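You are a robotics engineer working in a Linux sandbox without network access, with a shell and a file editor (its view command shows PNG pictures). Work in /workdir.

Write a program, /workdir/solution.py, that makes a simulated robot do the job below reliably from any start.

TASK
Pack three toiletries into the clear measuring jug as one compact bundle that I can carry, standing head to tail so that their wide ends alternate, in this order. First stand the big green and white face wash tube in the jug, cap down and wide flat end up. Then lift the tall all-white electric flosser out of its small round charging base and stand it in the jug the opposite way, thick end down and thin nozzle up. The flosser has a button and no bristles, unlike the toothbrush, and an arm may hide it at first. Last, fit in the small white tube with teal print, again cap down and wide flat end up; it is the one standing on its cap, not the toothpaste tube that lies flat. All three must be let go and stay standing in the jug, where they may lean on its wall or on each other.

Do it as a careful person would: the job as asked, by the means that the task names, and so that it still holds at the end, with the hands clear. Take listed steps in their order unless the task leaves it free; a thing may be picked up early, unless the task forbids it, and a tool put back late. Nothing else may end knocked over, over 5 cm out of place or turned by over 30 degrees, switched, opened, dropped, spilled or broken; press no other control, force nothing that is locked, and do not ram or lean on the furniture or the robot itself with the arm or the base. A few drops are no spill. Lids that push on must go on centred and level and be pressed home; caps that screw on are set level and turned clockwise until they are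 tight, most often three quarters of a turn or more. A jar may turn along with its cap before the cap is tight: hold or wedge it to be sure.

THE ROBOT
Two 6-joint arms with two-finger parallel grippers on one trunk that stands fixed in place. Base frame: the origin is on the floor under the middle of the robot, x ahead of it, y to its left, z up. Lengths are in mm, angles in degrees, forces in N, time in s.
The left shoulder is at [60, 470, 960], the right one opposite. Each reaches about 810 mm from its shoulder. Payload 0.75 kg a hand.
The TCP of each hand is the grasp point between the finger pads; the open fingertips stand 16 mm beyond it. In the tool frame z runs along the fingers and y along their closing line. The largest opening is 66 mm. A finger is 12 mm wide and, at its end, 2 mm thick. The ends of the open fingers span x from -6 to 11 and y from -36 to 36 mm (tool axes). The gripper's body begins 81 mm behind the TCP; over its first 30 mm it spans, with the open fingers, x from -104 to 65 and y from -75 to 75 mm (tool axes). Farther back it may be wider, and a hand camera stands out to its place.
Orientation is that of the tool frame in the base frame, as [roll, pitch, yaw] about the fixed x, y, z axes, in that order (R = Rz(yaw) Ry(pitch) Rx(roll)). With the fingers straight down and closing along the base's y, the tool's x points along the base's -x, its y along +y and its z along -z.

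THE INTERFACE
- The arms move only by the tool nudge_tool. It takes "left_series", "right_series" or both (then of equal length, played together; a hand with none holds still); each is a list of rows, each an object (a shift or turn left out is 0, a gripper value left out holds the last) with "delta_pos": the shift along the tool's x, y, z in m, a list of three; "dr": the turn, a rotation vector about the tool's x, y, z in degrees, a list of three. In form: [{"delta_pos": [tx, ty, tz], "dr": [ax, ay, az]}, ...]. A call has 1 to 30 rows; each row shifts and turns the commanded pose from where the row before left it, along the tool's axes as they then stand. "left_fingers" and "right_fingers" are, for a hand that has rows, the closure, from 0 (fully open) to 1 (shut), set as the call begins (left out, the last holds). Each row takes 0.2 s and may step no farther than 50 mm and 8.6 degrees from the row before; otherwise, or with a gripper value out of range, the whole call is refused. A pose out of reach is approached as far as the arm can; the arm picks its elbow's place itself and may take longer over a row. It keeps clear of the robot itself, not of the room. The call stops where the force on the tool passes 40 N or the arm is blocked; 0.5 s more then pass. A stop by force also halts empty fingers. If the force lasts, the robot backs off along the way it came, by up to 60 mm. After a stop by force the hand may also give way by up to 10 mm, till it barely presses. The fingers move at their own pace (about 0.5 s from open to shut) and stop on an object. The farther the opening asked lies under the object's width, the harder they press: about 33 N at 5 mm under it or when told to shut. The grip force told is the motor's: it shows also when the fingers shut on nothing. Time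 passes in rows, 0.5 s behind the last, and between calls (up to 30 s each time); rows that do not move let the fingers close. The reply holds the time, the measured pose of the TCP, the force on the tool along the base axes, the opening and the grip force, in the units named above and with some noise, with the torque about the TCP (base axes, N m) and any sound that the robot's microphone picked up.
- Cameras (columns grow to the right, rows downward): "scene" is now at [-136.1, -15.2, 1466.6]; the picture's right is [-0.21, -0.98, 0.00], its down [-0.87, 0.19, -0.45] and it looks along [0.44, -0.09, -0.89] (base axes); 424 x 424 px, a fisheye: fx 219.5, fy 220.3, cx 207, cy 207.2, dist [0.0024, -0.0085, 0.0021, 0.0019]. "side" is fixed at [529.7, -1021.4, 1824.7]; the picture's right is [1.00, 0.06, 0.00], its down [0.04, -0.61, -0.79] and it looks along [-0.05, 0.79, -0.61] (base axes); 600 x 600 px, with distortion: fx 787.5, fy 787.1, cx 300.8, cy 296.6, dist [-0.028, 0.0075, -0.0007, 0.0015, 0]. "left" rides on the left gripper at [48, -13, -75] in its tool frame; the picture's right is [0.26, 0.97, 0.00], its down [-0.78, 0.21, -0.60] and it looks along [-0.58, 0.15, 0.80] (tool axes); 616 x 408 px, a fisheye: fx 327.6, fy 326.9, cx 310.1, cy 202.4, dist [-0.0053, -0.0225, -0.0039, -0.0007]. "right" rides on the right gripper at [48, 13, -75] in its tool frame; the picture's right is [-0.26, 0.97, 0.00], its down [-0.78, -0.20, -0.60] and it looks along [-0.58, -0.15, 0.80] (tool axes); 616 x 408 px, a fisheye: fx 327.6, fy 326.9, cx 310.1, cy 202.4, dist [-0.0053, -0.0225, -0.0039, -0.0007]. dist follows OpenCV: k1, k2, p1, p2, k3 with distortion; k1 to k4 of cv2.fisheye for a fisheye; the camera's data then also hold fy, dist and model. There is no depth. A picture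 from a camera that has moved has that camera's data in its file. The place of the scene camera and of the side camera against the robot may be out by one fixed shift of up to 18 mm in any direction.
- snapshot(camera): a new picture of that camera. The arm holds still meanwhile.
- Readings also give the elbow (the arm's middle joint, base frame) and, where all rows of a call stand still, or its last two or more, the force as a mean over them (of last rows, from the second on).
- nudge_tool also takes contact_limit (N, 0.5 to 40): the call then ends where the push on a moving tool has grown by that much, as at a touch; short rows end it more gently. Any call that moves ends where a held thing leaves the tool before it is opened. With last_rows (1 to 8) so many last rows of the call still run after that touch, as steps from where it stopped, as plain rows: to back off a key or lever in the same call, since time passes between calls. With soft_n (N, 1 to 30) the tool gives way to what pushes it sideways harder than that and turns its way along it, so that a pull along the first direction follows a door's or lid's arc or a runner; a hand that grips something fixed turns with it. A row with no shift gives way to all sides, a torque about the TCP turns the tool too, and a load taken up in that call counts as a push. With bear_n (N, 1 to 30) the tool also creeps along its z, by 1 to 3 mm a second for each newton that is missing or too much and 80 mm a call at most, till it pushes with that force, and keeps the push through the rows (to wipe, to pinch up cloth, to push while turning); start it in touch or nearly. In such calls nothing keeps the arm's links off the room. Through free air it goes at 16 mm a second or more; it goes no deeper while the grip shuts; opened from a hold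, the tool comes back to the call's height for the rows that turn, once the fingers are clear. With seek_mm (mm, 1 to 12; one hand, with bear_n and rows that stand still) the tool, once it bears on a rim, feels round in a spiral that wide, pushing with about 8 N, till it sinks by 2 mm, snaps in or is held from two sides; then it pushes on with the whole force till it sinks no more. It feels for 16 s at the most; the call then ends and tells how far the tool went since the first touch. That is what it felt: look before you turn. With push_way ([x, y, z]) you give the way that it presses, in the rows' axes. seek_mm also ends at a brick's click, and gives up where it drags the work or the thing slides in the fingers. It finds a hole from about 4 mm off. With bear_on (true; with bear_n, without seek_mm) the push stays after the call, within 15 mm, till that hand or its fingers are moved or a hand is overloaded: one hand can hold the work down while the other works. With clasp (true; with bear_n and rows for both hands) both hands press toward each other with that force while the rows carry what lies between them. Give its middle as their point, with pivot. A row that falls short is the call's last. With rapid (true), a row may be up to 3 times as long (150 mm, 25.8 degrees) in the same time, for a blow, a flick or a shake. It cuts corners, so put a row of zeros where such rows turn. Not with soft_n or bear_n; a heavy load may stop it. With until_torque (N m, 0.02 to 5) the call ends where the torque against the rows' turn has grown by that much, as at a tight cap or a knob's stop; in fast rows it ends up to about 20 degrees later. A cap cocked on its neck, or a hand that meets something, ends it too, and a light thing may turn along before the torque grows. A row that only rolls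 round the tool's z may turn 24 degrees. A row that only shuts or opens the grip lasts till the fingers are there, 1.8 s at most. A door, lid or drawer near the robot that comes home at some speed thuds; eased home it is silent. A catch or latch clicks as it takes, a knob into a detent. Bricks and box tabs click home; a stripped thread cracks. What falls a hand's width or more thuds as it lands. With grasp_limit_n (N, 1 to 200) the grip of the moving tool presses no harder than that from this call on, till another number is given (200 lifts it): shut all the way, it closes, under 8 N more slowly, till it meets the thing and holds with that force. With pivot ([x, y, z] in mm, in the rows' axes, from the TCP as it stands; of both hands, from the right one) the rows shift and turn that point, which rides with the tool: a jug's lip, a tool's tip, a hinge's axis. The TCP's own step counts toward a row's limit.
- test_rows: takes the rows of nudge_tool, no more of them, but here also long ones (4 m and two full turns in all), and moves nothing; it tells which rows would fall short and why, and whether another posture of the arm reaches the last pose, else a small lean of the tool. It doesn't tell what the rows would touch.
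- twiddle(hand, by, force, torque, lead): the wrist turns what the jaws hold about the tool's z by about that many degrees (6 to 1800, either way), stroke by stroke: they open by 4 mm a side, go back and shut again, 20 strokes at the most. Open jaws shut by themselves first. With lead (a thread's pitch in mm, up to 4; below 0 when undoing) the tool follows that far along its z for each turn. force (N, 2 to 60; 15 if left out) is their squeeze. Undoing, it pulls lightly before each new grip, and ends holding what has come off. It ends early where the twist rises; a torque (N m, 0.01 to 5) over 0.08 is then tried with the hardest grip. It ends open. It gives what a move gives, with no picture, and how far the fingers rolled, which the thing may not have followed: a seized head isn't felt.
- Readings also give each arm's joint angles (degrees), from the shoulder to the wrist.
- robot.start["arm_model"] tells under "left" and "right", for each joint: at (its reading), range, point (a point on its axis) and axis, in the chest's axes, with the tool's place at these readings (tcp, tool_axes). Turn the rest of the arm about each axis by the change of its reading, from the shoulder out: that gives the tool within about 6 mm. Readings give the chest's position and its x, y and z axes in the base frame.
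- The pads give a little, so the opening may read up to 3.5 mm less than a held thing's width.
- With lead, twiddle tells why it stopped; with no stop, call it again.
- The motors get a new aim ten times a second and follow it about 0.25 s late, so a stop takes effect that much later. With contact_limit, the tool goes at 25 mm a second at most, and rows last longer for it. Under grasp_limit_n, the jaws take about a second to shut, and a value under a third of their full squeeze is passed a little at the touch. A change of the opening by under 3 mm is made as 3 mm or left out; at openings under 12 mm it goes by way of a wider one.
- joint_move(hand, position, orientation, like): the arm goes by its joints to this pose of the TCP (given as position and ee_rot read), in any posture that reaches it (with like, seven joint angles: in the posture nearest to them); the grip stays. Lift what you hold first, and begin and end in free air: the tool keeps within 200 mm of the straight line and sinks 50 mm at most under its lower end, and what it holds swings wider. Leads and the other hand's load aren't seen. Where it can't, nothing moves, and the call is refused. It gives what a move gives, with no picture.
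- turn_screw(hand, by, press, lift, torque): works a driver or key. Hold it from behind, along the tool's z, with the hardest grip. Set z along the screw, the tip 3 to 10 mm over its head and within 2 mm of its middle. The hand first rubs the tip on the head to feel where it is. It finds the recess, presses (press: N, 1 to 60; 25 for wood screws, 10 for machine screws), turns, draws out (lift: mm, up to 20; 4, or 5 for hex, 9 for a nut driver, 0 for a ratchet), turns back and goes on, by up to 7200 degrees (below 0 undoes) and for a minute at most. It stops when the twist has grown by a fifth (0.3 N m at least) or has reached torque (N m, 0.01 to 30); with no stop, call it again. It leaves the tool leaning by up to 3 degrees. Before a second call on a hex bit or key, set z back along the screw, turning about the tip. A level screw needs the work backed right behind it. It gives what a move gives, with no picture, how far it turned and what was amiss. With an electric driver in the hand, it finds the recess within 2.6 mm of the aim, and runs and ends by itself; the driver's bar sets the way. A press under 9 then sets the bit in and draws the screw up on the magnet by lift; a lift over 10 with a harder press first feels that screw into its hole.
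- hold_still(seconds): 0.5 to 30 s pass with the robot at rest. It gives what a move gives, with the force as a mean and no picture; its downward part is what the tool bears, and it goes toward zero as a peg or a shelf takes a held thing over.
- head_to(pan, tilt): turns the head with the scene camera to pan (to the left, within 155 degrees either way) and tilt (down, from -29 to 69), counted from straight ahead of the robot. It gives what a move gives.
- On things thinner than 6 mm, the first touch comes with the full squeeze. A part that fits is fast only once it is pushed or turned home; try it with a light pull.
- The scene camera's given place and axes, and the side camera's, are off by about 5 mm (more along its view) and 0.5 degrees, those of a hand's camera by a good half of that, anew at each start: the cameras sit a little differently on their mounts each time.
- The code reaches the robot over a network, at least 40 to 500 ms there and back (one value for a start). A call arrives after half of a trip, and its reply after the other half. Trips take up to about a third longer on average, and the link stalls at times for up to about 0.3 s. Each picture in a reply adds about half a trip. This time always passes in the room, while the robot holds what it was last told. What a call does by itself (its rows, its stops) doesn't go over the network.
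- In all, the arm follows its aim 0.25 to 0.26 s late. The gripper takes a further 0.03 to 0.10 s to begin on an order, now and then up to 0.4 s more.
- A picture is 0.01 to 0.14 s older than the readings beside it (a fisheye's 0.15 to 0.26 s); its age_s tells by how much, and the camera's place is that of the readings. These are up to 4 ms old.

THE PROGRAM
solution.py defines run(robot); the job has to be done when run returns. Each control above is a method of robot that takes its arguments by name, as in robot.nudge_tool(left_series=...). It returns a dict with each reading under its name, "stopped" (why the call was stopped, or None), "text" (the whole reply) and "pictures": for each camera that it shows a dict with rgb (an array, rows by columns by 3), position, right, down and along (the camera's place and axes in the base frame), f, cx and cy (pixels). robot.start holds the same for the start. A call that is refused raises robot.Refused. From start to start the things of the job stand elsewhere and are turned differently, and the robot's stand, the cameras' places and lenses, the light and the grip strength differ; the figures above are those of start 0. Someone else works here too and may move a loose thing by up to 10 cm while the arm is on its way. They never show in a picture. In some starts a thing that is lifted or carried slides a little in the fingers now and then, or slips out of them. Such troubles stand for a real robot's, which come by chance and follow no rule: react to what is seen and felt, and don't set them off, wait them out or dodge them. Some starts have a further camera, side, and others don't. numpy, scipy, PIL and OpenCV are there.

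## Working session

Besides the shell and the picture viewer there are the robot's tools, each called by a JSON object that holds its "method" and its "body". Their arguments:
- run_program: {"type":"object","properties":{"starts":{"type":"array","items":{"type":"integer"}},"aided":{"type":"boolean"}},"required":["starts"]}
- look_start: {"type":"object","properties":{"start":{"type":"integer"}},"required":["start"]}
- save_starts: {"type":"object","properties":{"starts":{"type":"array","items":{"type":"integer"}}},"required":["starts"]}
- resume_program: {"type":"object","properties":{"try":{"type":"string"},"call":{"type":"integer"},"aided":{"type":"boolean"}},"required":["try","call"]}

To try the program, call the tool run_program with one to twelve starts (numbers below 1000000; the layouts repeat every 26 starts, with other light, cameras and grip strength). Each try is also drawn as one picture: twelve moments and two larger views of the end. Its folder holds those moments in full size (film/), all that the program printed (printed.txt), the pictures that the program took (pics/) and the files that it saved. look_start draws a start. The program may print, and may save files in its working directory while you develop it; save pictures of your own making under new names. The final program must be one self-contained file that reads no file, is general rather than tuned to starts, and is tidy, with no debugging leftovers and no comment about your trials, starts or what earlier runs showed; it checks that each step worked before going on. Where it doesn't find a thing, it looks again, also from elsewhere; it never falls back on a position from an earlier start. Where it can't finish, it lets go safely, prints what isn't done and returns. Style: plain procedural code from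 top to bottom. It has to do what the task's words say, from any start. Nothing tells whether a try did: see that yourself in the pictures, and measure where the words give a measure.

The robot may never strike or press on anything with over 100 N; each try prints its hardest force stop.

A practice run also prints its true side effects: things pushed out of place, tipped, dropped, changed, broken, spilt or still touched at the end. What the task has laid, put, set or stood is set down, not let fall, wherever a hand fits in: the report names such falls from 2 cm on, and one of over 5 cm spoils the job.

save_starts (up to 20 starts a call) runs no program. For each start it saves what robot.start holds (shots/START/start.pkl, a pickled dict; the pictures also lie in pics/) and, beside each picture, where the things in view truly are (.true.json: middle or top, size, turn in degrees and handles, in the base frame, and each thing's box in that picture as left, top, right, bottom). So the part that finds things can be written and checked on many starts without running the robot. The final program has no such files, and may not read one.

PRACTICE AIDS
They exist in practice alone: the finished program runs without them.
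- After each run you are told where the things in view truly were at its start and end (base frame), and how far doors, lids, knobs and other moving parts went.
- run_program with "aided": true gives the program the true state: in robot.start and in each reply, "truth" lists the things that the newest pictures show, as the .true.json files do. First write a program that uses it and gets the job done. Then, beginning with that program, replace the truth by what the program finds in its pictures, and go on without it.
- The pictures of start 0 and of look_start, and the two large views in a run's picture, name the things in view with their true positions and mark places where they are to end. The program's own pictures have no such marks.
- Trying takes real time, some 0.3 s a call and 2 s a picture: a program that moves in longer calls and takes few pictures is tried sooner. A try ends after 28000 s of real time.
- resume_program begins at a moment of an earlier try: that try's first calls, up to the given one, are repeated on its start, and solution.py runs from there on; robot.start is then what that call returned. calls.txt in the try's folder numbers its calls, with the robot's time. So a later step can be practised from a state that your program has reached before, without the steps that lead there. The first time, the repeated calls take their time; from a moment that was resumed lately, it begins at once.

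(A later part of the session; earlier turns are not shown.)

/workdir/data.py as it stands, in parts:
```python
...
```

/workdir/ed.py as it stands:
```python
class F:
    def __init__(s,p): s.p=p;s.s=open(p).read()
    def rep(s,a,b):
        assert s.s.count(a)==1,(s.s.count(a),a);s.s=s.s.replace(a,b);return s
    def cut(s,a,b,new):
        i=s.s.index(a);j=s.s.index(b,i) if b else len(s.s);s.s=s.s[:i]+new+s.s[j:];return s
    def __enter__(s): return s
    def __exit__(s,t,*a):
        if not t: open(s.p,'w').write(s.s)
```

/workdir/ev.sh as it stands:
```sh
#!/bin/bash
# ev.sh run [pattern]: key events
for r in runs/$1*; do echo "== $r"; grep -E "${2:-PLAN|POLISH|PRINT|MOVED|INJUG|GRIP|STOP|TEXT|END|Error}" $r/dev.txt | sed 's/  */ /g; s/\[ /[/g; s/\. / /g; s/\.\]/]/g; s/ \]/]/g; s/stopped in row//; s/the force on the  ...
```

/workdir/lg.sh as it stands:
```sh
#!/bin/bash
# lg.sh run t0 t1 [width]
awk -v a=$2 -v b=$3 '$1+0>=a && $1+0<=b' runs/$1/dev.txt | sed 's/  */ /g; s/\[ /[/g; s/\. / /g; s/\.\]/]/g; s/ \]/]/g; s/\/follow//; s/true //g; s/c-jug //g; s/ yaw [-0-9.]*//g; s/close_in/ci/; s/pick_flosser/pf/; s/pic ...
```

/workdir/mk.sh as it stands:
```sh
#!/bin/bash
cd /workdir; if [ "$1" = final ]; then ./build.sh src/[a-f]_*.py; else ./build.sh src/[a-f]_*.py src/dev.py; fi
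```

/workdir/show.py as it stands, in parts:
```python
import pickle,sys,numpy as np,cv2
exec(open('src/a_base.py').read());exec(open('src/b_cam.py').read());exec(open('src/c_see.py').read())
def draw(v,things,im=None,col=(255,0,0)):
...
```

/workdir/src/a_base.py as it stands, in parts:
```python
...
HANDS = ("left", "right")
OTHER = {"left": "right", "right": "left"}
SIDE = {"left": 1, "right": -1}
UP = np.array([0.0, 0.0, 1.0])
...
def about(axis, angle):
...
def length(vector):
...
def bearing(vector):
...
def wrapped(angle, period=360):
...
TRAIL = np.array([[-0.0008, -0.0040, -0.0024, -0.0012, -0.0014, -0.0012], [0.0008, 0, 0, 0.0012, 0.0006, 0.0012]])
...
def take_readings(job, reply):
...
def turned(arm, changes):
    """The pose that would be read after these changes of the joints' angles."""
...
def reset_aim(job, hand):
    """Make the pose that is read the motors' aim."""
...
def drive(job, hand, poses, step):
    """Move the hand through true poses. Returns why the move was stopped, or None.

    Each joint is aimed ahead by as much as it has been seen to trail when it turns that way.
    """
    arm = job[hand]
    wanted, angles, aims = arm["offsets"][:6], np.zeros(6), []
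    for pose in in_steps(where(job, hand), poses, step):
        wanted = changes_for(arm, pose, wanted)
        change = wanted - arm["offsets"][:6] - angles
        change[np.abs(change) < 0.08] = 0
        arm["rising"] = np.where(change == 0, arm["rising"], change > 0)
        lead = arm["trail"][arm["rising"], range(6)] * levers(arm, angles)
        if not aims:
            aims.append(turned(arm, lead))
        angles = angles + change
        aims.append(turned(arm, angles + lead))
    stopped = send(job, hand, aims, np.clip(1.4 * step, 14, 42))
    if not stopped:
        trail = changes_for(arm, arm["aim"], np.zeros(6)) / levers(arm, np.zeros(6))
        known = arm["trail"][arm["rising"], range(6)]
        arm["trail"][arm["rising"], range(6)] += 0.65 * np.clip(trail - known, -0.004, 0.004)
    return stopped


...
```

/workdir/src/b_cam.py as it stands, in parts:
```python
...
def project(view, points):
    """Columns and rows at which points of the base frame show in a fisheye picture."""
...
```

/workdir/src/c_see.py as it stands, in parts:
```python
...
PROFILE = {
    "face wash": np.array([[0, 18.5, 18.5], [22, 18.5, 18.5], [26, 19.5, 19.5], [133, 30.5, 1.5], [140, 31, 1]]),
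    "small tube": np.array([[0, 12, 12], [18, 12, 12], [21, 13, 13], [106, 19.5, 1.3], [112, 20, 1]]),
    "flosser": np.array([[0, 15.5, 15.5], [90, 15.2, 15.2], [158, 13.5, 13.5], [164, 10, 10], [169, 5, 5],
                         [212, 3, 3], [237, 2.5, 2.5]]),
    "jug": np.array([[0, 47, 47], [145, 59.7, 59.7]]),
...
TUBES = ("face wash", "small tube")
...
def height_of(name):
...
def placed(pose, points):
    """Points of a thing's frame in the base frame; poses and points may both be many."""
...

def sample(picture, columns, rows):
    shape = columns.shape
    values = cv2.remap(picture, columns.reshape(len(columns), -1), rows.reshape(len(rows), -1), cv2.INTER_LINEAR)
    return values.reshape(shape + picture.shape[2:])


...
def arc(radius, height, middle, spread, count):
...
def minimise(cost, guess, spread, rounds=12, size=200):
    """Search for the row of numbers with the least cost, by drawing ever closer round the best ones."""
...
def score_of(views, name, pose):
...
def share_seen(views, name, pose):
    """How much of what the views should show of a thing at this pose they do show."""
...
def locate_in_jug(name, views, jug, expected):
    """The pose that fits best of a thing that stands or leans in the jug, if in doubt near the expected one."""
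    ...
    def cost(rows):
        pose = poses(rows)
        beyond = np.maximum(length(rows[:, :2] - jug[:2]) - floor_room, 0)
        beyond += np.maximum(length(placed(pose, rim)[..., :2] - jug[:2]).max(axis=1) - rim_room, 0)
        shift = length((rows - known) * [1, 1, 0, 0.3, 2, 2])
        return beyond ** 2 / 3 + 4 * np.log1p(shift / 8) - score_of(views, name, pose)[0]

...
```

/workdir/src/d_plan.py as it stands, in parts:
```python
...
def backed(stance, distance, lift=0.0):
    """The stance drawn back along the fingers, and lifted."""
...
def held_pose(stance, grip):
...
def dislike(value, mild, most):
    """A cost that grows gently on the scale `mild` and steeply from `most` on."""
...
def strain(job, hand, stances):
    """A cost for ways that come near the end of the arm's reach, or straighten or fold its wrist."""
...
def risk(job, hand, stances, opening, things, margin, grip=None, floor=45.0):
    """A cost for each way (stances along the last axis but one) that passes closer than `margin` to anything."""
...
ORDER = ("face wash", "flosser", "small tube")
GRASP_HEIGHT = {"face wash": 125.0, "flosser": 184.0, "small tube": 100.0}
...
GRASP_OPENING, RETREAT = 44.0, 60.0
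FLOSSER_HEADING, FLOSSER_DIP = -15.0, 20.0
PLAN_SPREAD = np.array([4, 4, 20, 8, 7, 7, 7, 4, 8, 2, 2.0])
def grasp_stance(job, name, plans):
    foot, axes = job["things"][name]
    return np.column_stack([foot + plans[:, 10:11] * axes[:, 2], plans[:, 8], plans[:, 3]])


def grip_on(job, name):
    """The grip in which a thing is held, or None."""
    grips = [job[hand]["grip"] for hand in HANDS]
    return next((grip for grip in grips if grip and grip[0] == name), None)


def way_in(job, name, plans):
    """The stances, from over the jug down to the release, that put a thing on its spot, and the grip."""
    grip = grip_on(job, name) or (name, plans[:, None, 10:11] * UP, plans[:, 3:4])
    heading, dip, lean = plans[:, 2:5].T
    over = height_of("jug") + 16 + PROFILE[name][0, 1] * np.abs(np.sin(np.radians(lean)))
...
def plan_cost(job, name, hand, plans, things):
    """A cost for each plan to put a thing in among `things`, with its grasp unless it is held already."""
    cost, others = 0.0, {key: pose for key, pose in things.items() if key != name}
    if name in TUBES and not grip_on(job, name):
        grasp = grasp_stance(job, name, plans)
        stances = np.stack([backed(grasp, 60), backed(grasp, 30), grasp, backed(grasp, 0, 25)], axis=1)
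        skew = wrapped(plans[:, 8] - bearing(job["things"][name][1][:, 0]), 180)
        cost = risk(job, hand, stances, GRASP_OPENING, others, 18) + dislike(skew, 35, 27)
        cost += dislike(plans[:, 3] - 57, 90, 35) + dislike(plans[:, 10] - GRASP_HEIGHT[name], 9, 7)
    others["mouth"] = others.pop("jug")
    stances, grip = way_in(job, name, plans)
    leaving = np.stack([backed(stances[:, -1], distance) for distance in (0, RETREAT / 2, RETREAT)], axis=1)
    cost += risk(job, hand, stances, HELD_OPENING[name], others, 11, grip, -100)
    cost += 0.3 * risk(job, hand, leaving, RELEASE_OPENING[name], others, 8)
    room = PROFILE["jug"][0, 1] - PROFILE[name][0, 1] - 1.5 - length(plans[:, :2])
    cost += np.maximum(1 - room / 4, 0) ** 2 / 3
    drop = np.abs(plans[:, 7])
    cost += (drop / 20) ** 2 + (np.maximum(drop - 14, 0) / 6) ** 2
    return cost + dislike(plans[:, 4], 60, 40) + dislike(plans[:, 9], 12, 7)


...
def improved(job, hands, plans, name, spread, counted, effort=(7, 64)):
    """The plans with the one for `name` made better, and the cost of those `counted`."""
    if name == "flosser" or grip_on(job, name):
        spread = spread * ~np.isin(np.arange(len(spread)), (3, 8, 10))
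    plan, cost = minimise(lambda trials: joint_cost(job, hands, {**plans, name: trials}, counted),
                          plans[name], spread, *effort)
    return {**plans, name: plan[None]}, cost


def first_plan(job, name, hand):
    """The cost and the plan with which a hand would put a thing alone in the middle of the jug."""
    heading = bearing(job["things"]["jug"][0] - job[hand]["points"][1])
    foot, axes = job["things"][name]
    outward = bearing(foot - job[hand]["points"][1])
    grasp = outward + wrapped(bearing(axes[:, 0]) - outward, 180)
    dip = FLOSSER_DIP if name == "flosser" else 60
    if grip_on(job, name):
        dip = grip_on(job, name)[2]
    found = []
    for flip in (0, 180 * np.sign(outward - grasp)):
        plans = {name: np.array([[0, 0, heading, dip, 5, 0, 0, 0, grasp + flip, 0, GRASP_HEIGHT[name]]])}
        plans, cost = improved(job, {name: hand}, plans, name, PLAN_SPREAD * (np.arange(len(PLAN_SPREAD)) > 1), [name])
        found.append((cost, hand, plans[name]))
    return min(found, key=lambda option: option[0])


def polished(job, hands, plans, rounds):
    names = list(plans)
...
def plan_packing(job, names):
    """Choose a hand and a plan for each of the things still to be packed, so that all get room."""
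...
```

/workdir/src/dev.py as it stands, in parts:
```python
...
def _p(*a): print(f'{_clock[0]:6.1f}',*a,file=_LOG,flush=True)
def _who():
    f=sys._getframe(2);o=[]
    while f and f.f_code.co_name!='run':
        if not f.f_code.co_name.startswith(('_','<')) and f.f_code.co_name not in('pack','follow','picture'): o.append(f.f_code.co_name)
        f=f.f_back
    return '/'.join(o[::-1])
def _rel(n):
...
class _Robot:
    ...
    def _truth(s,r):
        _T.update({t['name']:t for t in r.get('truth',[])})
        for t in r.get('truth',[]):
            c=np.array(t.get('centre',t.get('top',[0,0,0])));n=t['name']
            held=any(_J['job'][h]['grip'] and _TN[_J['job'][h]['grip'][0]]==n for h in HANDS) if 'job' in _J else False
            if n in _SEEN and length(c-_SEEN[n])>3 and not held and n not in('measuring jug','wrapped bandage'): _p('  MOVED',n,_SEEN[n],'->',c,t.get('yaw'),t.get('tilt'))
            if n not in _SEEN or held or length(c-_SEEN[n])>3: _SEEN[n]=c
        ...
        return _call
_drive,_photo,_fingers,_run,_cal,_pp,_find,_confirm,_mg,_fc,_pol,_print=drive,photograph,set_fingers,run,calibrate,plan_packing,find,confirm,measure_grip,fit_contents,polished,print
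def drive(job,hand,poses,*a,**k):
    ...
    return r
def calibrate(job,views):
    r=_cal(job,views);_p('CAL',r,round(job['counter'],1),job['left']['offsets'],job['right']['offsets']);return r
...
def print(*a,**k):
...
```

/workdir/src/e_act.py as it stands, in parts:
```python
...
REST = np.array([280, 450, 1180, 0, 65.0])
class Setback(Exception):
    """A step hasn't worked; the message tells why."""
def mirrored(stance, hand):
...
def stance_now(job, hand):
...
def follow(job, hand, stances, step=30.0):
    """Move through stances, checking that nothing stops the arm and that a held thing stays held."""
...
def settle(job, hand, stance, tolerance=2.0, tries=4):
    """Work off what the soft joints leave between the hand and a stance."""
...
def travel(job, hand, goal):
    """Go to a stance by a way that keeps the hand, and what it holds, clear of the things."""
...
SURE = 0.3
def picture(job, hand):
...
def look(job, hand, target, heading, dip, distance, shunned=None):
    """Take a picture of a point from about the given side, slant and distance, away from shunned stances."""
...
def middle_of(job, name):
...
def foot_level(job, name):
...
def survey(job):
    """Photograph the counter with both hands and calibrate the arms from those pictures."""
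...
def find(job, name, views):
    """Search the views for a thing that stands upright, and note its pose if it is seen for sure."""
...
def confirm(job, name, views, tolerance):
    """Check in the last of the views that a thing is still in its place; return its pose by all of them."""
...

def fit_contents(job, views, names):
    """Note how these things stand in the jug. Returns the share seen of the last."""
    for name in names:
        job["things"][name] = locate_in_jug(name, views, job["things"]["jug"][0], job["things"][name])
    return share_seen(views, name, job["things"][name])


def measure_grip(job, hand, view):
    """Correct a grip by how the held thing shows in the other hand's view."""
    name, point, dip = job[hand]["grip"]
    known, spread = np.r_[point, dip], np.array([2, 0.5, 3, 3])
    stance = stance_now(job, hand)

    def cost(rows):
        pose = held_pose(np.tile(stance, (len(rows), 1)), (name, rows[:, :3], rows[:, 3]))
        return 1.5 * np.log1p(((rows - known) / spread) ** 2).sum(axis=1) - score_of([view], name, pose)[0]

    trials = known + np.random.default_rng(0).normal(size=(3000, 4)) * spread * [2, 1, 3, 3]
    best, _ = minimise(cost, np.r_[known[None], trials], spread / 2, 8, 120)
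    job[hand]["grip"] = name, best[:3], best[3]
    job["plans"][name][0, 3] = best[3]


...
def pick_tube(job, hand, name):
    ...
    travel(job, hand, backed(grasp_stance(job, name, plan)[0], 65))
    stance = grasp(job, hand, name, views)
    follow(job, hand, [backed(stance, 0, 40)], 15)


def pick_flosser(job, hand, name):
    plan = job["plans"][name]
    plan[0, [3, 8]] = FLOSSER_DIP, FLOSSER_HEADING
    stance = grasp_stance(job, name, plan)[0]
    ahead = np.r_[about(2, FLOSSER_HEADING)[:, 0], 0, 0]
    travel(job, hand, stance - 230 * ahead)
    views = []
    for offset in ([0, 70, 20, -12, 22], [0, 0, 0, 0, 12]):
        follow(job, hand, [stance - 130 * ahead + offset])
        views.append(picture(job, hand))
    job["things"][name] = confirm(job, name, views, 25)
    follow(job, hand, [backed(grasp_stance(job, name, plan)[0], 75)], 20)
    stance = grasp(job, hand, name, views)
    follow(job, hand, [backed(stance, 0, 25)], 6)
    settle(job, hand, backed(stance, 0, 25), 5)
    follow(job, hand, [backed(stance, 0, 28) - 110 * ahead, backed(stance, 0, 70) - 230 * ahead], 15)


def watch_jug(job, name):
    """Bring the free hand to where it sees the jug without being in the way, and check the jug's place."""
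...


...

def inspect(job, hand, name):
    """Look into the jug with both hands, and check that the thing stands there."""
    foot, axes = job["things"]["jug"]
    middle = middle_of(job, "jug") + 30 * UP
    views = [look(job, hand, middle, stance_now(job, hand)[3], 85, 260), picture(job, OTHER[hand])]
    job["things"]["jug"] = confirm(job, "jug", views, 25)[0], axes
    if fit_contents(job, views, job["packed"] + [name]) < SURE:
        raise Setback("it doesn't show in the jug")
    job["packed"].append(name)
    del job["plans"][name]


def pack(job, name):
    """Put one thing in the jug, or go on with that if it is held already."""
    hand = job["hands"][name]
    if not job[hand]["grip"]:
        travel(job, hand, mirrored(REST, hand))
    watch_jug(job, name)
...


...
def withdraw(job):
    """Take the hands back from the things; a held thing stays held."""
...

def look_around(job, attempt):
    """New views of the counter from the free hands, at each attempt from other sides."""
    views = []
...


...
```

```bash
cd /workdir && cat > /tmp/e1.py <<'E'
from ed import F
with F('src/a_base.py') as f:
    f.rep('''        angles = angles + change
        aims.append(turned(arm, angles + lead))
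''','''        for part in np.linspace(0, change, int(np.abs(change).max() // 7) + 2)[1:]:
            aims.append(turned(arm, angles + part + lead))
        angles = angles + change
''')
with F('src/c_see.py') as f:
    f.rep('''def sample(picture''','''def partly_hidden(view, name, spot, others):
    """The view made blank where any of the others stands before the thing on `spot`."""
    clear = np.ones_like(view["seen"])
    for other, pose in others.items():
        if other != name and length(pose[0] - view["place"]) < length(spot - view["place"]):
            rings = np.array([arc(1, z, 0, 165, 12) * [wide, thick, 1] for z, wide, thick in PROFILE[other]])
            pixels = np.int32(np.stack(project(view, placed(pose, rings)), axis=-1))
            for lower, upper in zip(pixels, pixels[1:]):
                cv2.fillConvexPoly(clear, cv2.convexHull(np.r_[lower, upper]), 0)
    clear = cv2.erode(clear, np.ones((3, 3)))
    blanked = {key: view[key] * clear for key in ("seen",) + TUBES}
    return {**view, **blanked, "edges": view["edges"] * clear[..., None]}


def sample(picture''')
with F('src/d_plan.py') as f:
    f.rep('FLOSSER_HEADING, FLOSSER_DIP = -15.0, 20.0','FLOSSER_HEADING, FLOSSER_DIP = -13.0, 17.0')
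    f.rep('''def grip_on(job, name):''','''def way_out(stance):
    """The stances by which the flosser is lifted from its base and drawn out from beside the mirror."""
    ahead = np.r_[about(2, FLOSSER_HEADING)[:, 0], 0, 0]
    return np.stack([backed(stance, 0, lift) - back * ahead for lift, back in ((25, 0), (30, 110), (95, 230))], axis=-2)


def grip_on(job, name):''')
    f.rep('''    others["mouth"] = others.pop("jug")
''','''    elif not grip_on(job, name):
        cost = strain(job, hand, way_out(grasp_stance(job, name, plans))) + dislike(plans[:, 3] - FLOSSER_DIP, 30, 10)
    others["mouth"] = others.pop("jug")
''')
    f.rep('''    if name == "flosser" or grip_on(job, name):
        spread = spread * ~np.isin(np.arange(len(spread)), (3, 8, 10))
''','''    fixed = (3, 8, 10) if grip_on(job, name) else (8, 10) if name == "flosser" else ()
    spread = spread * ~np.isin(np.arange(len(spread)), fixed)
''')
    f.cut('''    foot, axes = job["things"][name]
    outward = bearing(foot''','''    return min(found, key=lambda option: option[0])


def polished''','''    foot, axes = job["things"][name]
    outward = bearing(foot - job[hand]["points"][1])
    facing = outward + wrapped(bearing(axes[:, 0]) - outward, 180)
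    grasps = [(60, facing), (60, facing + 180 * np.sign(outward - facing))]
    if grip_on(job, name):
        grasps = [(grip_on(job, name)[2], heading)]
    elif name == "flosser":
        grasps = [(FLOSSER_DIP, FLOSSER_HEADING)]
    found = []
    for dip, grasp in grasps:
        plans = {name: np.array([[0, 0, heading, dip, 5, 0, 0, 0, grasp, 0, GRASP_HEIGHT[name]]])}
        plans, cost = improved(job, {name: hand}, plans, name, PLAN_SPREAD * (np.arange(len(PLAN_SPREAD)) > 1), [name])
        found.append((cost, hand, plans[name]))
''')
with F('src/e_act.py') as f:
    f.cut('def fit_contents','def measure_grip','''def past_contents(job, views, name, spot):
    """The views without what the things already packed hide of a thing on this spot in the jug."""
    return [partly_hidden(view, name, spot, {other: job["things"][other] for other in job["packed"]}) for view in views]


def find_in_jug(job, name, views):
    """Search the views for a thing in the jug, and note its pose if it is seen for sure."""
    jug, expected = job["things"]["jug"][0], job["things"][name]
    pose = locate_in_jug(name, past_contents(job, views, name, expected[0]), jug, expected)
    views = past_contents(job, views, name, pose[0])
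    seen = max(share_seen(views, name, pose), share_seen(views[-1:], name, pose) - 0.1) > SURE
    if seen:
        job["things"][name] = pose
    return seen


''')
    f.rep('''    stance = stance_now(job, hand)

    def cost(rows):
        pose = held_pose(''','''    stance = stance_now(job, hand)
    views = past_contents(job, [view], name, held_pose(stance, job[hand]["grip"])[0])

    def cost(rows):
        pose = held_pose(''')
    f.rep('score_of([view], name, pose)[0]','score_of(views, name, pose)[0]')
    f.rep('''    job[hand]["grip"] = name, best[:3], best[3]
    job["plans"][name][0, 3] = best[3]
''','''    if share_seen(views, name, held_pose(stance, (name, best[:3], best[3]))) > SURE:
        job[hand]["grip"] = name, best[:3], best[3]
        job["plans"][name][0, 3] = best[3]
''')
    f.cut('def pick_flosser','def watch_jug','''def pick_flosser(job, hand, name):
    plan = job["plans"][name]
    stance = grasp_stance(job, name, plan)[0]
    ahead = np.r_[about(2, FLOSSER_HEADING)[:, 0], 0, 0]
    travel(job, hand, stance - 230 * ahead + [0, 0, 40, 0, 22])
    views = []
    for offset in ([0, 70, 20, -12, 22], [0, 0, 0, 0, 14]):
        follow(job, hand, [stance - 130 * ahead + offset])
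        views.append(picture(job, hand))
    job["things"][name] = confirm(job, name, views, 25)
    follow(job, hand, [backed(grasp_stance(job, name, plan)[0], 75)], 20)
    lifted, *drawn = way_out(grasp(job, hand, name, views))
    follow(job, hand, [lifted], 6)
    settle(job, hand, lifted, 5)
    follow(job, hand, drawn, 15)


''')
    f.cut('def inspect','def pack(','''def inspect(job, hand, name):
    """Look into the jug, if need be from several sides, and check that the thing stands there."""
    axes, middle = job["things"]["jug"][1], middle_of(job, "jug") + 30 * UP
    views = [picture(job, OTHER[hand])]
    for swing in (0, 40, -40):
        views.append(look(job, hand, middle, stance_now(job, hand)[3] + swing, 85, 260))
        job["things"]["jug"] = confirm(job, "jug", views, 25)[0], axes
        for packed in job["packed"]:
            find_in_jug(job, packed, views)
        if find_in_jug(job, name, views):
            job["packed"].append(name)
            del job["plans"][name]
            return
    raise Setback("it doesn't show in the jug")


''')
    f.cut('def look_around',None,'''def look_around(job, name, attempt):
    """New views from the free hands of where a thing may be, at each attempt from other sides."""
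    spots = {hand: [(380, 130 * side, 25 * side), (400, -20 * side, -20 * side), (400, -150 * side, 10 * side)]
             for hand, side in SIDE.items()}
    if name == "flosser":
        spots = {"left": [(720, 460, 15), (720, 380, -20), (720, 280, 15), (720, 280, -15)]}
    views = []
    for hand in spots:
        if not job[hand]["grip"]:
            for x, y, swing in spots[hand]:
                target = np.array([x, y, foot_level(job, name) + height_of(name) / 2])
                heading = outward(job, hand, target) + swing + 15 * np.sin(2.0 * attempt)
                views.append(look(job, hand, target, heading, 50 if name == "flosser" else 68, 400))
            travel(job, hand, mirrored(REST, hand))
    return views


def search(job, name, views):
    """Find an upright thing in the views, or else in new ones."""
    for attempt in range(1, 4):
        if find(job, name, views):
            return
        views = look_around(job, name, attempt)
    if not find(job, name, views):
        raise Setback(f"the {name} can't be found standing on the counter")


def take_stock(job, name, attempt):
    """Find the jug and the things anew, and plan what is left to do."""
    views = look_around(job, "jug", attempt)
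    was = job["things"]["jug"][0]
    search(job, "jug", views)
    for packed in job["packed"]:
        foot, axes = job["things"][packed]
        job["things"][packed] = foot + job["things"]["jug"][0] - was, axes
    for packed in job["packed"]:
        find_in_jug(job, packed, views)
    if name in job["lifted"] and not grip_on(job, name) and find_in_jug(job, name, views):
        job["packed"].append(name)
    left = [other for other in ORDER if other not in job["packed"]]
    for other in left:
        if other == name and not grip_on(job, name):
            search(job, name, views if name in TUBES else look_around(job, name, attempt))
        elif other in TUBES and not grip_on(job, other):
            find(job, other, views)
    if left:
        job["hands"], job["plans"], _ = plan_packing(job, left)


def set_down(job, hand):
    """Stand the held thing on the counter, near where the last tube was taken from, and let go of it."""
    grip, vacated = job[hand]["grip"], job["vacated"]

    def ways(rows):
        end = np.column_stack([rows[:, :2], np.full(len(rows), job["counter"]), rows[:, 2], np.full(len(rows), grip[2])])
        end[:, :3] += end[:, :3] - held_pose(end, grip)[0]
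        return np.stack([backed(end, 0, lift) for lift in (60, 30, 0)], axis=1)

    def cost(rows):
        near = risk(job, hand, ways(rows), GRASP_OPENING, job["things"], 20, grip, -100)
        return near + (length(rows[:, :2] - vacated[:2]) / 60) ** 2

    best, _ = minimise(cost, np.r_[vacated[:2], outward(job, hand, vacated)], [20, 20, 25])
    over, _, end = ways(best[None])[0]
    travel(job, hand, over)
    follow(job, hand, [end], 6)
    job[hand]["grip"] = None
    job["things"][grip[0]] = held_pose(end, grip)


def give_up(job):
    """Leave nothing in the hands, and take them clear."""
    for _ in range(3):
        try:
            for hand in HANDS:
                if job[hand]["grip"]:
                    set_down(job, hand)
            return withdraw(job)
        except (Setback, job["robot"].Refused) as reason:
            print("While clearing the hands:", reason)


# ---------------------------------------------------------------- the job

def pack_or_try_again(job, name):
    for attempt in range(5):
        try:
            if attempt:
                withdraw(job)
                take_stock(job, name, attempt)
            if name not in job["packed"]:
                pack(job, name)
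            return
        except (Setback, job["robot"].Refused) as reason:
            print(f"Setback with the {name}: {reason}")
    raise Setback(f"too many setbacks with the {name}")


def run(robot):
    job = {"robot": robot, "counter": 900.0, "crowded from": 540.0, "things": {}, "lifted": set(), "packed": []}
    for hand in HANDS:
        job[hand] = {"offsets": np.zeros(12), "trail": TRAIL.copy(), "rising": np.zeros(6, int), "grip": None}
    take_readings(job, robot.start)
    try:
        for hand in HANDS:
            reset_aim(job, hand)
        views = survey(job)
        for name in ("jug",) + ORDER:
            search(job, name, views)
        job["hands"], job["plans"], _ = plan_packing(job, ORDER)
        for name in ORDER:
            pack_or_try_again(job, name)
    except (Setback, robot.Refused) as reason:
        print("Stopping:", reason)
    give_up(job)
    left = [name for name in ORDER if name not in job["packed"]]
    print("Not packed: " + ", ".join(left) if left else "All three stand in the jug.")
''')
    f.rep('''    stance = grasp(job, hand, name, views)
    follow(job, hand, [backed(stance, 0, 40)], 15)''','''    stance = grasp(job, hand, name, views)
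    job["vacated"] = job["things"][name][0]
    follow(job, hand, [backed(stance, 0, 40)], 15)''')
with F('src/dev.py') as f:
    f.rep("measure_grip,fit_contents,polished","measure_grip,find_in_jug,polished")
    f.cut('def fit_contents','def calibrate','''def find_in_jug(job,n,views):
    r=_fc(job,n,views);f,ax=job['things'][n];vs=past_contents(job,views,n,f)
    _p('INJUG',n,r,(f+ax[:,2]*height_of(n)/2-job['things']['jug'][0])[:2].round(),f'{np.degrees(np.arccos(ax[2,2])):.0f} {share_seen(vs,n,(f,ax)):.2f}',*[f'{share_seen([v],n,(f,ax)):.1f}' for v in vs],'|',_rel(n))
    return r
''')
    f.rep("not in('measuring jug','wrapped bandage')","not in('measuring jug','wrapped bandage','flosser button')")
    f.rep("not in('pack','follow','picture')","not in('pack','follow','picture','pack_or_try_again')")
E
PYTHONPATH=. python3 /tmp/e1.py && ./mk.sh && cat lay.py
```

```text
from data import *
import json,glob
def layout(s):
    T={}
    for f in glob.glob(f'shots/{s}/pics/*.true.json'):
        for t in json.load(open(f))['things']: T.setdefault(t['name'],t)
    job={'counter':900.,'things':{}}
    for h in HANDS:
        job[h]={'grip':None,'offsets':np.zeros(12),'axes':np.zeros((6,3)),'points':np.tile([60.,470*SIDE[h],960],(6,1)),'read':(np.array([200.,600*SIDE[h],1250]),pointing(0,65))}
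    for n in TN:
        if TN[n] not in T: t=[778,316,0]
        else: t=tr(T,n)
        job['things'][n]=np.array([t[0],t[1],917. if n=='flosser' else 900.]),about(2,t[2])
    job['crowded from']=max(470,max(job['things'][n][0][0] for n in TUBES+('jug',)))+70
    return job
def gaps(job,hands,plans):
    things=dict(job['things']);o=''
    for n,p in plans.items():
        g=(n,p[0,10],p[0,3]);st=way_in(job,n,p)[0][0];st=np.concatenate([line_of(a,b,4) for a,b in zip(st,st[1:])])
        hb=hand_balls(HELD_OPENING[n]);tb=thing_balls(n)
        G=lambda P,b:min((gap_to('mouth' if k=='jug' else k,v,placed(P,b[:,:3]))-b[:,3]).min() for k,v in things.items() if k!=n)
        w=length(st[:,:3]-200*pose_of(st)[1][...,2]-job[hands[n]]['points'][1]).max()
        o+=f"|{hands[n][0]} dip{p[0,3]:3.0f} ln{p[0,4]:3.0f}{p[0,9]:3.0f} r{length(p[0,:2]):3.0f} g{p[0,10]-GRASP_HEIGHT[n]:3.0f} dr{abs(p[0,7]):3.0f} H{G(pose_of(st),hb):3.0f} T{G(held_pose(st,g),tb):3.0f} w{w:4.0f}"
        things[n]=held_pose(st[-1],g)
    return o
if __name__=='__main__':
  import sys
  for s in map(int,sys.argv[1:]):
    job=layout(s);t0=time.time();h,p,c=plan_packing(job,ORDER)
    print(f'{s:2d} {c:5.2f}',gaps(job,h,p),round(time.time()-t0),flush=True)
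```

```bash
cd /workdir && OMP_NUM_THREADS=1 python3 lay.py 0 3 9 10 23 2>&1 | cut -c1-200
```

```text
Traceback (most recent call last):
  File "/workdir/lay.py", line 30, in <module>
    print(f'{s:2d} {c:5.2f}',gaps(job,h,p),round(time.time()-t0),flush=True)
                             ~~~~^^^^^^^^^
  File "/workdir/lay.py", line 23, in gaps
    o+=f"|{hands[n][0]} dip{p[0,3]:3.0f} ln{p[0,4]:3.0f}{p[0,9]:3.0f} r{length(p[0,:2]):3.0f} g{p[0,10]-GRASP_HEIGHT[n]:3.0f} dr{abs(p[0,7]):3.0f} H{G(pose_of(st),hb):3.0f} T{G(held_pose(st,g),tb):3.0
                                                                                                                                                                                 ~~~~~~~~~^^^^^^
  File "/workdir/solution.py", line 633, in held_pose
    return stance[..., :3] - apply(axes, grip[1]), axes
                             ~~~~~^^^^^^^^^^^^^^^
  File "/workdir/solution.py", line 40, in apply
    return np.einsum("...ij,...j->...i", matrix, vector)
           ~~~~~~~~~^^^^^^^^^^^^^^^^^^^^^^^^^^^^^^^^^^^^
ValueError: einstein sum subscripts string contains too many subscripts for operand 1
```

{"method": "run_program", "body": {"starts": [10,0,9,23], "aided": true}}

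```text
start 10: the program ran to its end; ended at 964 s after 301 calls; force stops 0; side effects: none; picture: runs/017_start10/film.png
truly, at the start (base frame, mm): face wash tube middle [346.0, 0.0, 970.0], turned -46.0 degrees; jug top [441.0, -191.0, 904.0], turned -78.0 degrees; power flosser middle [728.0, 266.0, 1036.0], turned -78.0 degrees; muscle gel tube middle [346.0, -331.0, 956.0], turned -173.0 degrees; measuring jug middle [444.0, -205.0, 972.0], turned -78.0 degrees; box clasp middle [552.0, -102.0, 944.0], turned to -0.0 degrees (shut 0.0, open 80.0); bandage box middle [578.0, -270.0, 951.0], turned -90.0 degrees; wrapped bandage middle [583.0, -269.0, 944.0], its own corners [[541.0, -254.0, 902.0], [541.0, -284.0, 902.0], [612.0, -284.0, 996.0], [612.0, -254.0, 996.0]], 68% lying open; wrapped bandage middle [589.0, -271.0, 949.0], its own corners [[552.0, -256.0, 902.0], [552.0, -286.0, 902.0], [615.0, -286.0, 1004.0], [615.0, -256.0, 1004.0]], 60% lying open; wrapped bandage middle [595.0, -269.0, 954.0], its own corners [[564.0, -254.0, 902.0], [564.0, -284.0, 902.0], [617.0, -284.0, 1010.0], [617.0, -254.0, 1010.0]], 49% lying open; wrapped bandage middle [599.0, -271.0, 957.0], its own corners [[572.0, -256.0, 902.0], [572.0, -286.0, 902.0], [618.0, -286.0, 1014.0], [618.0, -256.0, 1014.0]], 45% lying open; wrapped bandage middle [602.0, -269.0, 958.0], its own corners [[579.0, -254.0, 902.0], [579.0, -284.0, 902.0], [619.0, -284.0, 1017.0], [619.0, -254.0, 1017.0]], 42% lying open; tub lid middle [657.0, -154.0, 1038.0], turned -72.0 degrees; body butter tub middle [657.0, -154.0, 1012.0], turned -72.0 degrees; jewelry box lid middle [634.0, -101.0, 973.0], turned to -0.0 degrees (shut 0.0, open 92.0); corner tap lever middle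 [701.0, 488.0, 1010.0], turned to -0.0 degrees (shut 0.0, open 24.0)
truly, at the end (base frame, mm): face wash tube middle [432.0, -216.0, 974.0], turned 137.0 degrees; jug top [440.0, -192.0, 904.0], turned -77.0 degrees; power flosser middle [448.0, -117.0, 1019.0], turned -160.0 degrees; muscle gel tube middle [346.0, -331.0, 956.0], turned -173.0 degrees; measuring jug middle [444.0, -206.0, 972.0], turned -77.0 degrees; flosser button middle [443.0, -104.0, 1022.0], slid to -0.0 (shut 0.0, open 2.0); bandage box middle [578.0, -270.0, 951.0], turned -90.0 degrees; wrapped bandage middle [583.0, -269.0, 944.0], its own corners [[541.0, -254.0, 902.0], [541.0, -284.0, 902.0], [612.0, -284.0, 996.0], [612.0, -254.0, 996.0]], 68% lying open; wrapped bandage middle [589.0, -271.0, 949.0], its own corners [[552.0, -256.0, 902.0], [552.0, -286.0, 902.0], [615.0, -286.0, 1004.0], [615.0, -256.0, 1004.0]], 60% lying open; white face cloth middle [429.0, 141.0, 907.0], its own corners [[286.0, 48.0, 905.0], [290.0, 52.0, 910.0], [589.0, 86.0, 908.0], [586.0, 89.0, 903.0]], 50% lying open; hairbrush middle [394.0, 122.0, 930.0], turned -7.0 degrees
truly, parts that move: box clasp turns from 0 (shut) to 80 (open) degrees: -0 at the start, -0 to -0 on the way, -0 at the end; jewelry box lid turns from 0 (shut) to 92 (open) degrees: -0 at the start, -0 to -0 on the way, -0 at the end; corner tap lever turns from 0 (shut) to 24 (open) degrees: -0 at the start, -0 to -0 on the way, -0 at the end; monday lid turns from 0 (shut) to 110 (open) degrees: -0 at the start, -0 to -0 on the way, -0 at the end; sunday lid turns from 0 (shut) to 110 (open) degrees: -0 at the start, -0 to -0 on the way, -0 at the end; tuesday lid turns from 0 (shut) to 110 (open) degrees: -0 at the start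, -0 to -0 on the way, -0 at the end; top vanity drawer slides from 0 (shut) to 380 (open) mm: 0 at the start, 0 to 0 on the way, 0 at the end; mirror light knob turns from 0 (shut) to 90 (open) degrees: 0 at the start, 0 to 0 on the way, 0 at the end
Setback with the flosser: it doesn't show in the jug
Setback with the flosser: the flosser can't be found standing on the counter
Setback with the flosser: the flosser can't be found standing on the counter
Setback with the flosser: the flosser can't be found standing on the counter
Setback with the flosser: the flosser is no longer where it was
Stopping: too many setbacks with the flosser
Not packed: flosser, small tube

start 0: the program ran to its end; ended at 940 s after 282 calls; force stops 0; side effects: none; picture: runs/017_start0/film.png
truly, at the start (base frame, mm): face wash tube middle [416.0, 7.0, 970.0], turned -170.0 degrees; jug top [378.0, -138.0, 904.0], turned -84.0 degrees; power flosser middle [778.0, 316.0, 1036.0], turned -78.0 degrees; muscle gel tube middle [410.0, -314.0, 956.0], turned 122.0 degrees; measuring jug middle [380.0, -153.0, 972.0], turned -84.0 degrees; hairbrush middle [444.0, 172.0, 930.0], turned -7.0 degrees; white face cloth middle [479.0, 190.0, 907.0], its own corners [[336.0, 98.0, 905.0], [340.0, 102.0, 910.0], [639.0, 136.0, 908.0], [636.0, 139.0, 903.0]], 50% lying open; box clasp middle [602.0, -52.0, 944.0], turned to -0.0 degrees (shut 0.0, open 80.0); bandage box middle [628.0, -220.0, 951.0], turned -90.0 degrees; wrapped bandage middle [633.0, -219.0, 944.0], its own corners [[591.0, -204.0, 902.0], [591.0, -234.0, 902.0], [662.0, -234.0, 996.0], [662.0, -204.0, 996.0]], 68% lying open; wrapped bandage middle [639.0, -221.0, 949.0], its own corners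 [[602.0, -206.0, 902.0], [602.0, -236.0, 902.0], [665.0, -236.0, 1004.0], [665.0, -206.0, 1004.0]], 60% lying open; wrapped bandage middle [645.0, -219.0, 954.0], its own corners [[614.0, -204.0, 902.0], [614.0, -234.0, 902.0], [667.0, -234.0, 1010.0], [667.0, -204.0, 1010.0]], 49% lying open; wrapped bandage middle [649.0, -221.0, 957.0], its own corners [[622.0, -206.0, 902.0], [622.0, -236.0, 902.0], [668.0, -236.0, 1014.0], [668.0, -206.0, 1014.0]], 45% lying open
truly, at the end (base frame, mm): face wash tube middle [334.0, -54.0, 913.0], turned 111.0 degrees; jug top [378.0, -138.0, 904.0], turned -84.0 degrees; power flosser middle [778.0, 316.0, 1036.0], turned -78.0 degrees; muscle gel tube middle [410.0, -314.0, 956.0], turned 122.0 degrees; measuring jug middle [380.0, -153.0, 972.0], turned -84.0 degrees; white face cloth middle [479.0, 190.0, 907.0], its own corners [[336.0, 98.0, 905.0], [340.0, 102.0, 910.0], [639.0, 136.0, 908.0], [636.0, 139.0, 903.0]], 50% lying open; hairbrush middle [444.0, 172.0, 930.0], turned -7.0 degrees
truly, parts that move: box clasp turns from 0 (shut) to 80 (open) degrees: -0 at the start, -0 to -0 on the way, -0 at the end; top vanity drawer slides from 0 (shut) to 380 (open) mm: 0 at the start, 0 to 0 on the way, 0 at the end; mirror light knob turns from 0 (shut) to 90 (open) degrees: 0 at the start, 0 to 0 on the way, 0 at the end; lighted mirror head turns from -10 (shut) to 32 (open) degrees: 29.6 at the start, 29.6 to 29.6 on the way, 29.6 at the end; flosser button slides from 0 (shut) to 2 (open) mm: -0 at the start, -0 to -0 on the way, -0 at the end; soap pump slides from 0 (shut) to 12 (open) mm: -0 at the start, -0 to -0 on the way, -0 at the end; corner tap lever turns from 0 (shut) to 24 (open) degrees: -0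 at the start, -0 to -0 on the way, -0 at the end; white mirror head turns from -15 (shut) to 35 (open) degrees: 17.1 at the start, 17.1 to 17.1 on the way, 17.1 at the end
Setback with the face wash: it has slipped out of the fingers
Setback with the face wash: the face wash can't be found standing on the counter
Setback with the face wash: the face wash can't be found standing on the counter
Setback with the face wash: the face wash can't be found standing on the counter
Setback with the face wash: the face wash can't be found standing on the counter
Stopping: too many setbacks with the face wash
Not packed: face wash, flosser, small tube

start 9: the program ran to its end; ended at 332 s after 130 calls; force stops 0; side effects: charger was pushed out of place; picture: runs/017_start9/film.png
truly, at the start (base frame, mm): face wash tube middle [380.0, 130.0, 970.0], turned -90.0 degrees; jug top [478.0, 36.0, 904.0], turned 87.0 degrees; power flosser middle [778.0, 416.0, 1036.0], turned -78.0 degrees; muscle gel tube middle [341.0, -190.0, 956.0], turned -37.0 degrees; hairbrush middle [444.0, 272.0, 930.0], turned -7.0 degrees; white face cloth middle [479.0, 291.0, 907.0], its own corners [[336.0, 198.0, 905.0], [340.0, 202.0, 910.0], [639.0, 236.0, 908.0], [636.0, 239.0, 903.0]], 50% lying open; measuring jug middle [479.0, 51.0, 972.0], turned 87.0 degrees
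truly, at the end (base frame, mm): face wash tube middle [497.0, 17.0, 974.0], turned -84.0 degrees; jug top [477.0, 34.0, 904.0], turned 85.0 degrees; power flosser middle [473.0, 61.0, 1023.0], turned -153.0 degrees; muscle gel tube middle [458.0, 11.0, 960.0], turned 44.0 degrees; hairbrush middle [444.0, 272.0, 930.0], turned -7.0 degrees; white face cloth middle [479.0, 291.0, 907.0], its own corners [[336.0, 198.0, 905.0], [340.0, 202.0, 910.0], [639.0, 236.0, 908.0], [636.0, 239.0, 903.0]], 50% lying open; flosser button middle [466.0, 74.0, 1026.0], slid to -0.0 (shut 0.0, open 2.0)
truly, parts that move: top vanity drawer slides from 0 (shut) to 380 (open) mm: 0 at the start, 0 to 0 on the way, 0 at the end; box clasp turns from 0 (shut) to 80 (open) degrees: -0 at the start, -0 to -0 on the way, -0 at the end; mirror light knob turns from 0 (shut) to 90 (open) degrees: 0 at the start, 0 to 0 on the way, 0 at the end; lighted mirror head turns from -10 (shut) to 32 (open) degrees: 29.6 at the start, 29.6 to 29.6 on the way, 29.6 at the end; flosser button slides from 0 (shut) to 2 (open) mm: -0 at the start, -0 to -0 on the way, -0 at the end; soap pump slides from 0 (shut) to 12 (open) mm: -0 at the start, -0 to -0 on the way, -0 at the end; corner tap lever turns from 0 (shut) to 24 (open) degrees: -0 at the start, -0 to -0 on the way, -0 at the end; white mirror head turns from -15 (shut) to 35 (open) degrees: 17.1 at the start, 17.1 to 17.1 on the way, 17.1 at the end
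All three stand in the jug.

start 23: the program ran to its end; ended at 344 s after 132 calls; force stops 0; side effects: none; picture: runs/017_start23/film.png
truly, at the start (base frame, mm): face wash tube middle [343.0, 107.0, 970.0], turned 41.0 degrees; jug top [462.0, 93.0, 904.0], turned -93.0 degrees; power flosser middle [728.0, 466.0, 1036.0], turned -78.0 degrees; muscle gel tube middle [375.0, -135.0, 956.0], turned 113.0 degrees; hairbrush middle [394.0, 322.0, 930.0], turned -7.0 degrees; white face cloth middle [429.0, 341.0, 907.0], its own corners [[286.0, 248.0, 905.0], [290.0, 252.0, 910.0], [589.0, 286.0, 908.0], [586.0, 289.0, 903.0]], 50% lying open; measuring jug middle [461.0, 78.0, 972.0], turned -93.0 degrees; box clasp middle [552.0, 98.0, 944.0], turned to -0.0 degrees (shut 0.0, open 80.0); lighted mirror head middle [677.0, 329.0, 1282.0], turned to 29.6 degrees (shut -10.0, open 32.0); mirror light knob middle [631.0, 342.0, 955.0], turned to 0.0 degrees (shut 0.0, open 90.0); jewelry box lid middle [634.0, 99.0, 973.0], turned to -0.0 degrees (shut 0.0, open 92.0); lighted make-up mirror middle [677.0, 329.0, 1096.0], turned -95.0 degrees; main tap lever middle [701.0, -434.0, 1010.0], turned to -0.0 degrees (shut 0.0, open 24.0); tub lid middle [657.0, 46.0, 1038.0], turned -72.0 degrees; body butter tub middle [657.0, 46.0, 1012.0], turned -72.0 degrees; jewelry box middle [631.0, 99.0, 925.0], turned -89.0 degrees
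truly, at the end (base frame, mm): face wash tube middle [471.0, 114.0, 974.0], turned -42.0 degrees; jug top [459.0, 93.0, 904.0], turned -97.0 degrees; power flosser middle [468.0, 70.0, 1023.0], turned -62.0 degrees; muscle gel tube middle [433.0, 87.0, 960.0], turned -154.0 degrees; hairbrush middle [394.0, 322.0, 930.0], turned -7.0 degrees; white face cloth middle [429.0, 341.0, 907.0], its own corners [[286.0, 248.0, 905.0], [290.0, 252.0, 910.0], [589.0, 286.0, 908.0], [586.0, 289.0, 903.0]], 50% lying open; lighted mirror head middle [677.0, 329.0, 1282.0], turned to 29.6 degrees (shut -10.0, open 32.0); mirror light knob middle [631.0, 342.0, 955.0], turned to 0.0 degrees (shut 0.0, open 90.0); flosser button middle [456.0, 63.0, 1026.0], slid to -0.0 (shut 0.0, open 2.0)
truly, parts that move: box clasp turns from 0 (shut) to 80 (open) degrees: -0 at the start, -0 to -0 on the way, -0 at the end; lighted mirror head turns from -10 (shut) to 32 (open) degrees: 29.6 at the start, 29.6 to 29.6 on the way, 29.6 at the end; mirror light knob turns from 0 (shut) to 90 (open) degrees: 0 at the start, 0 to 0 on the way, 0 at the end; jewelry box lid turns from 0 (shut) to 92 (open) degrees: -0 at the start, -0 to -0 on the way, -0 at the end; main tap lever turns from 0 (shut) to 24 (open) degrees: -0 at the start, -0 to -0 on the way, -0 at the end; top vanity drawer slides from 0 (shut) to 380 (open) mm: 0 at the start, 0 to 0 on the way, 0 at the end; flosser button slides from 0 (shut) to 2 (open) mm: -0 at the start, -0 to -0 on the way, -0 at the end; soap pump slides from 0 (shut) to 12 (open) mm: -0 at the start, -0 to -0 on the way, -0 at the end
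All three stand in the jug.
```

```bash
cd /workdir && ./lg.sh 017_start0 50 110 190 | head -40; echo; ./ev.sh 017_start10 | head -24
```

```text
 67.2 CAL 2094 900.8 [-0.8 0.2 -0.7 2.2 2.5 -5 -0.1 0 0 1.5 -1.2 3.1] [-0.2 0.4 -0.2 0.1 2.5 -1.5 0.5 -0 -0.1 -1.6 1 3.1]
 67.2 FIND jug True [371 -139 901] 0.55 err [-6.9 -0.8] -0
 67.2 FIND face wash True [410 6 901] 0.68 err [-5.8 -1.3] -1
 67.2 FIND flosser True [775 315 918] 0.62 err [-2.6 -1.3] 78
 67.2 FIND small tube True [401 -315 901] 0.56 err [-8.9 -1] -0
 67.2 PLAN 2.18
 67.2 face wash right [18 14 96 59 2 8 -21 3 11 -0 126]
 67.2 flosser left [-4 -28 -53 19 10 -25 14 -1 -13 -0 184]
 67.2 small tube right [-25 14 -22 76 -1 -7 -6 -15 -59 -3 104]
 101.7 travel r [280 -449 1179 0 65] e [0 1 -1] [-0 -0 -0] F [4 -0 4] op 66.0 q [103 -3 88 9] 
 107.5 watch_jug/look/travel l [209 77 1178 -57 57] e [-0 1 1] [0 -0 -0] F [-3 13 -10] op 66.0 q [81 -11 72 22] 
 107.5 watch_jug/look PHOTO 14 l
 107.5 CONFIRM jug [0.7 1 0] 0.52 err [-6.2 0.2] 4

== runs/017_start10
 72.3 PLAN 2.59
 146.7 GRIP face wash [-0.6 0 123.6 56.7] -> [-0.4 0.1 123.4 55.3] 0.40
 156.2 GRIP face wash [-0.4 0.1 123.4 55.3] -> [-0.4 0.3 123.3 55.1] 0.42
 163.5 GRIP face wash [-0.4 0.3 123.3 55.1] -> [-0.2 0.3 123.8 55] 0.38
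 167.5 MOVED face wash tube [432 -214 982] -> [432 -214 974] 136.0 0
 182.7 INJUG face wash True [-8 -25] 1 0.39 0.3 0.4 | face [-9 -23] foot 904 tilt 0
 182.7 POLISH 241.73 [10 46 -100 12 47 5 32 16 -13 10 184] [26 5 63 72 4 -5 4 14 6 -1 103]
 250.8 GRIP flosser [-0.7 -0 186.1 12.2] -> [-1.3 0 184.8 8.3] 0.48
 261.1 GRIP flosser [-1.3 0 184.8 8.3] -> [-2.3 -0 184.1 6.8] 0.57
 269.3 GRIP flosser [-2.3 -0 184.1 6.8] -> [0 0 184.1 2.7] 0.53
 273.5 MOVED power flosser [448 -116 1043] -> [448 -117 1019] -160.0 3
 289.0 INJUG face wash True [-9 -25] 0 0.69 0.6 0.6 | face [-8 -24] foot 904 tilt 0
 289.0 INJUG flosser False [6 51] 0 -0.02 0.0 -0.0 | flos [8 75] foot 900 tilt 3
 295.9 INJUG face wash True [-9 -24] 0 0.64 0.7 0.6 0.4 | face [-8 -24] foot 904 tilt 0
 295.9 INJUG flosser False [7 52] 0 0.01 0.0 -0.0 0.1 | flos [8 75] foot 900 tilt 3
 303.0 INJUG face wash True [-9 -24] 0 0.66 0.7 0.6 0.4 0.6 | face [-8 -24] foot 904 tilt 0
 303.0 INJUG flosser False [7 52] 0 -0.01 0.0 -0.0 0.1 -0.1 | flos [8 75] foot 900 tilt 3
 303.0 PRINT Setback with the flosser: it doesn't show in the jug
 363.1 INJUG face wash True [-9 -23] 0 0.58 0.3 0.4 0.3 0.7 0.7 0.3 | face [-8 -24] foot 904 tilt 0
 363.1 INJUG flosser False [7 53] 0 0.06 0.0 0.0 0.1 0.0 0.1 -0.0 | flos [8 75] foot 900 tilt 3
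 480.1 PRINT Setback with the flosser: the flosser can't be found standing on the counter
 538.0 INJUG face wash True [-9 -26] 1 0.53 0.0 0.2 0.4 0.7 0.6 0.4 | face [-8 -24] foot 904 tilt 0
 538.0 INJUG flosser False [8 50] 0 0.10 0.0 0.2 0.1 -0.0 -0.0 0.2 | flos [8 75] foot 900 tilt 3
```

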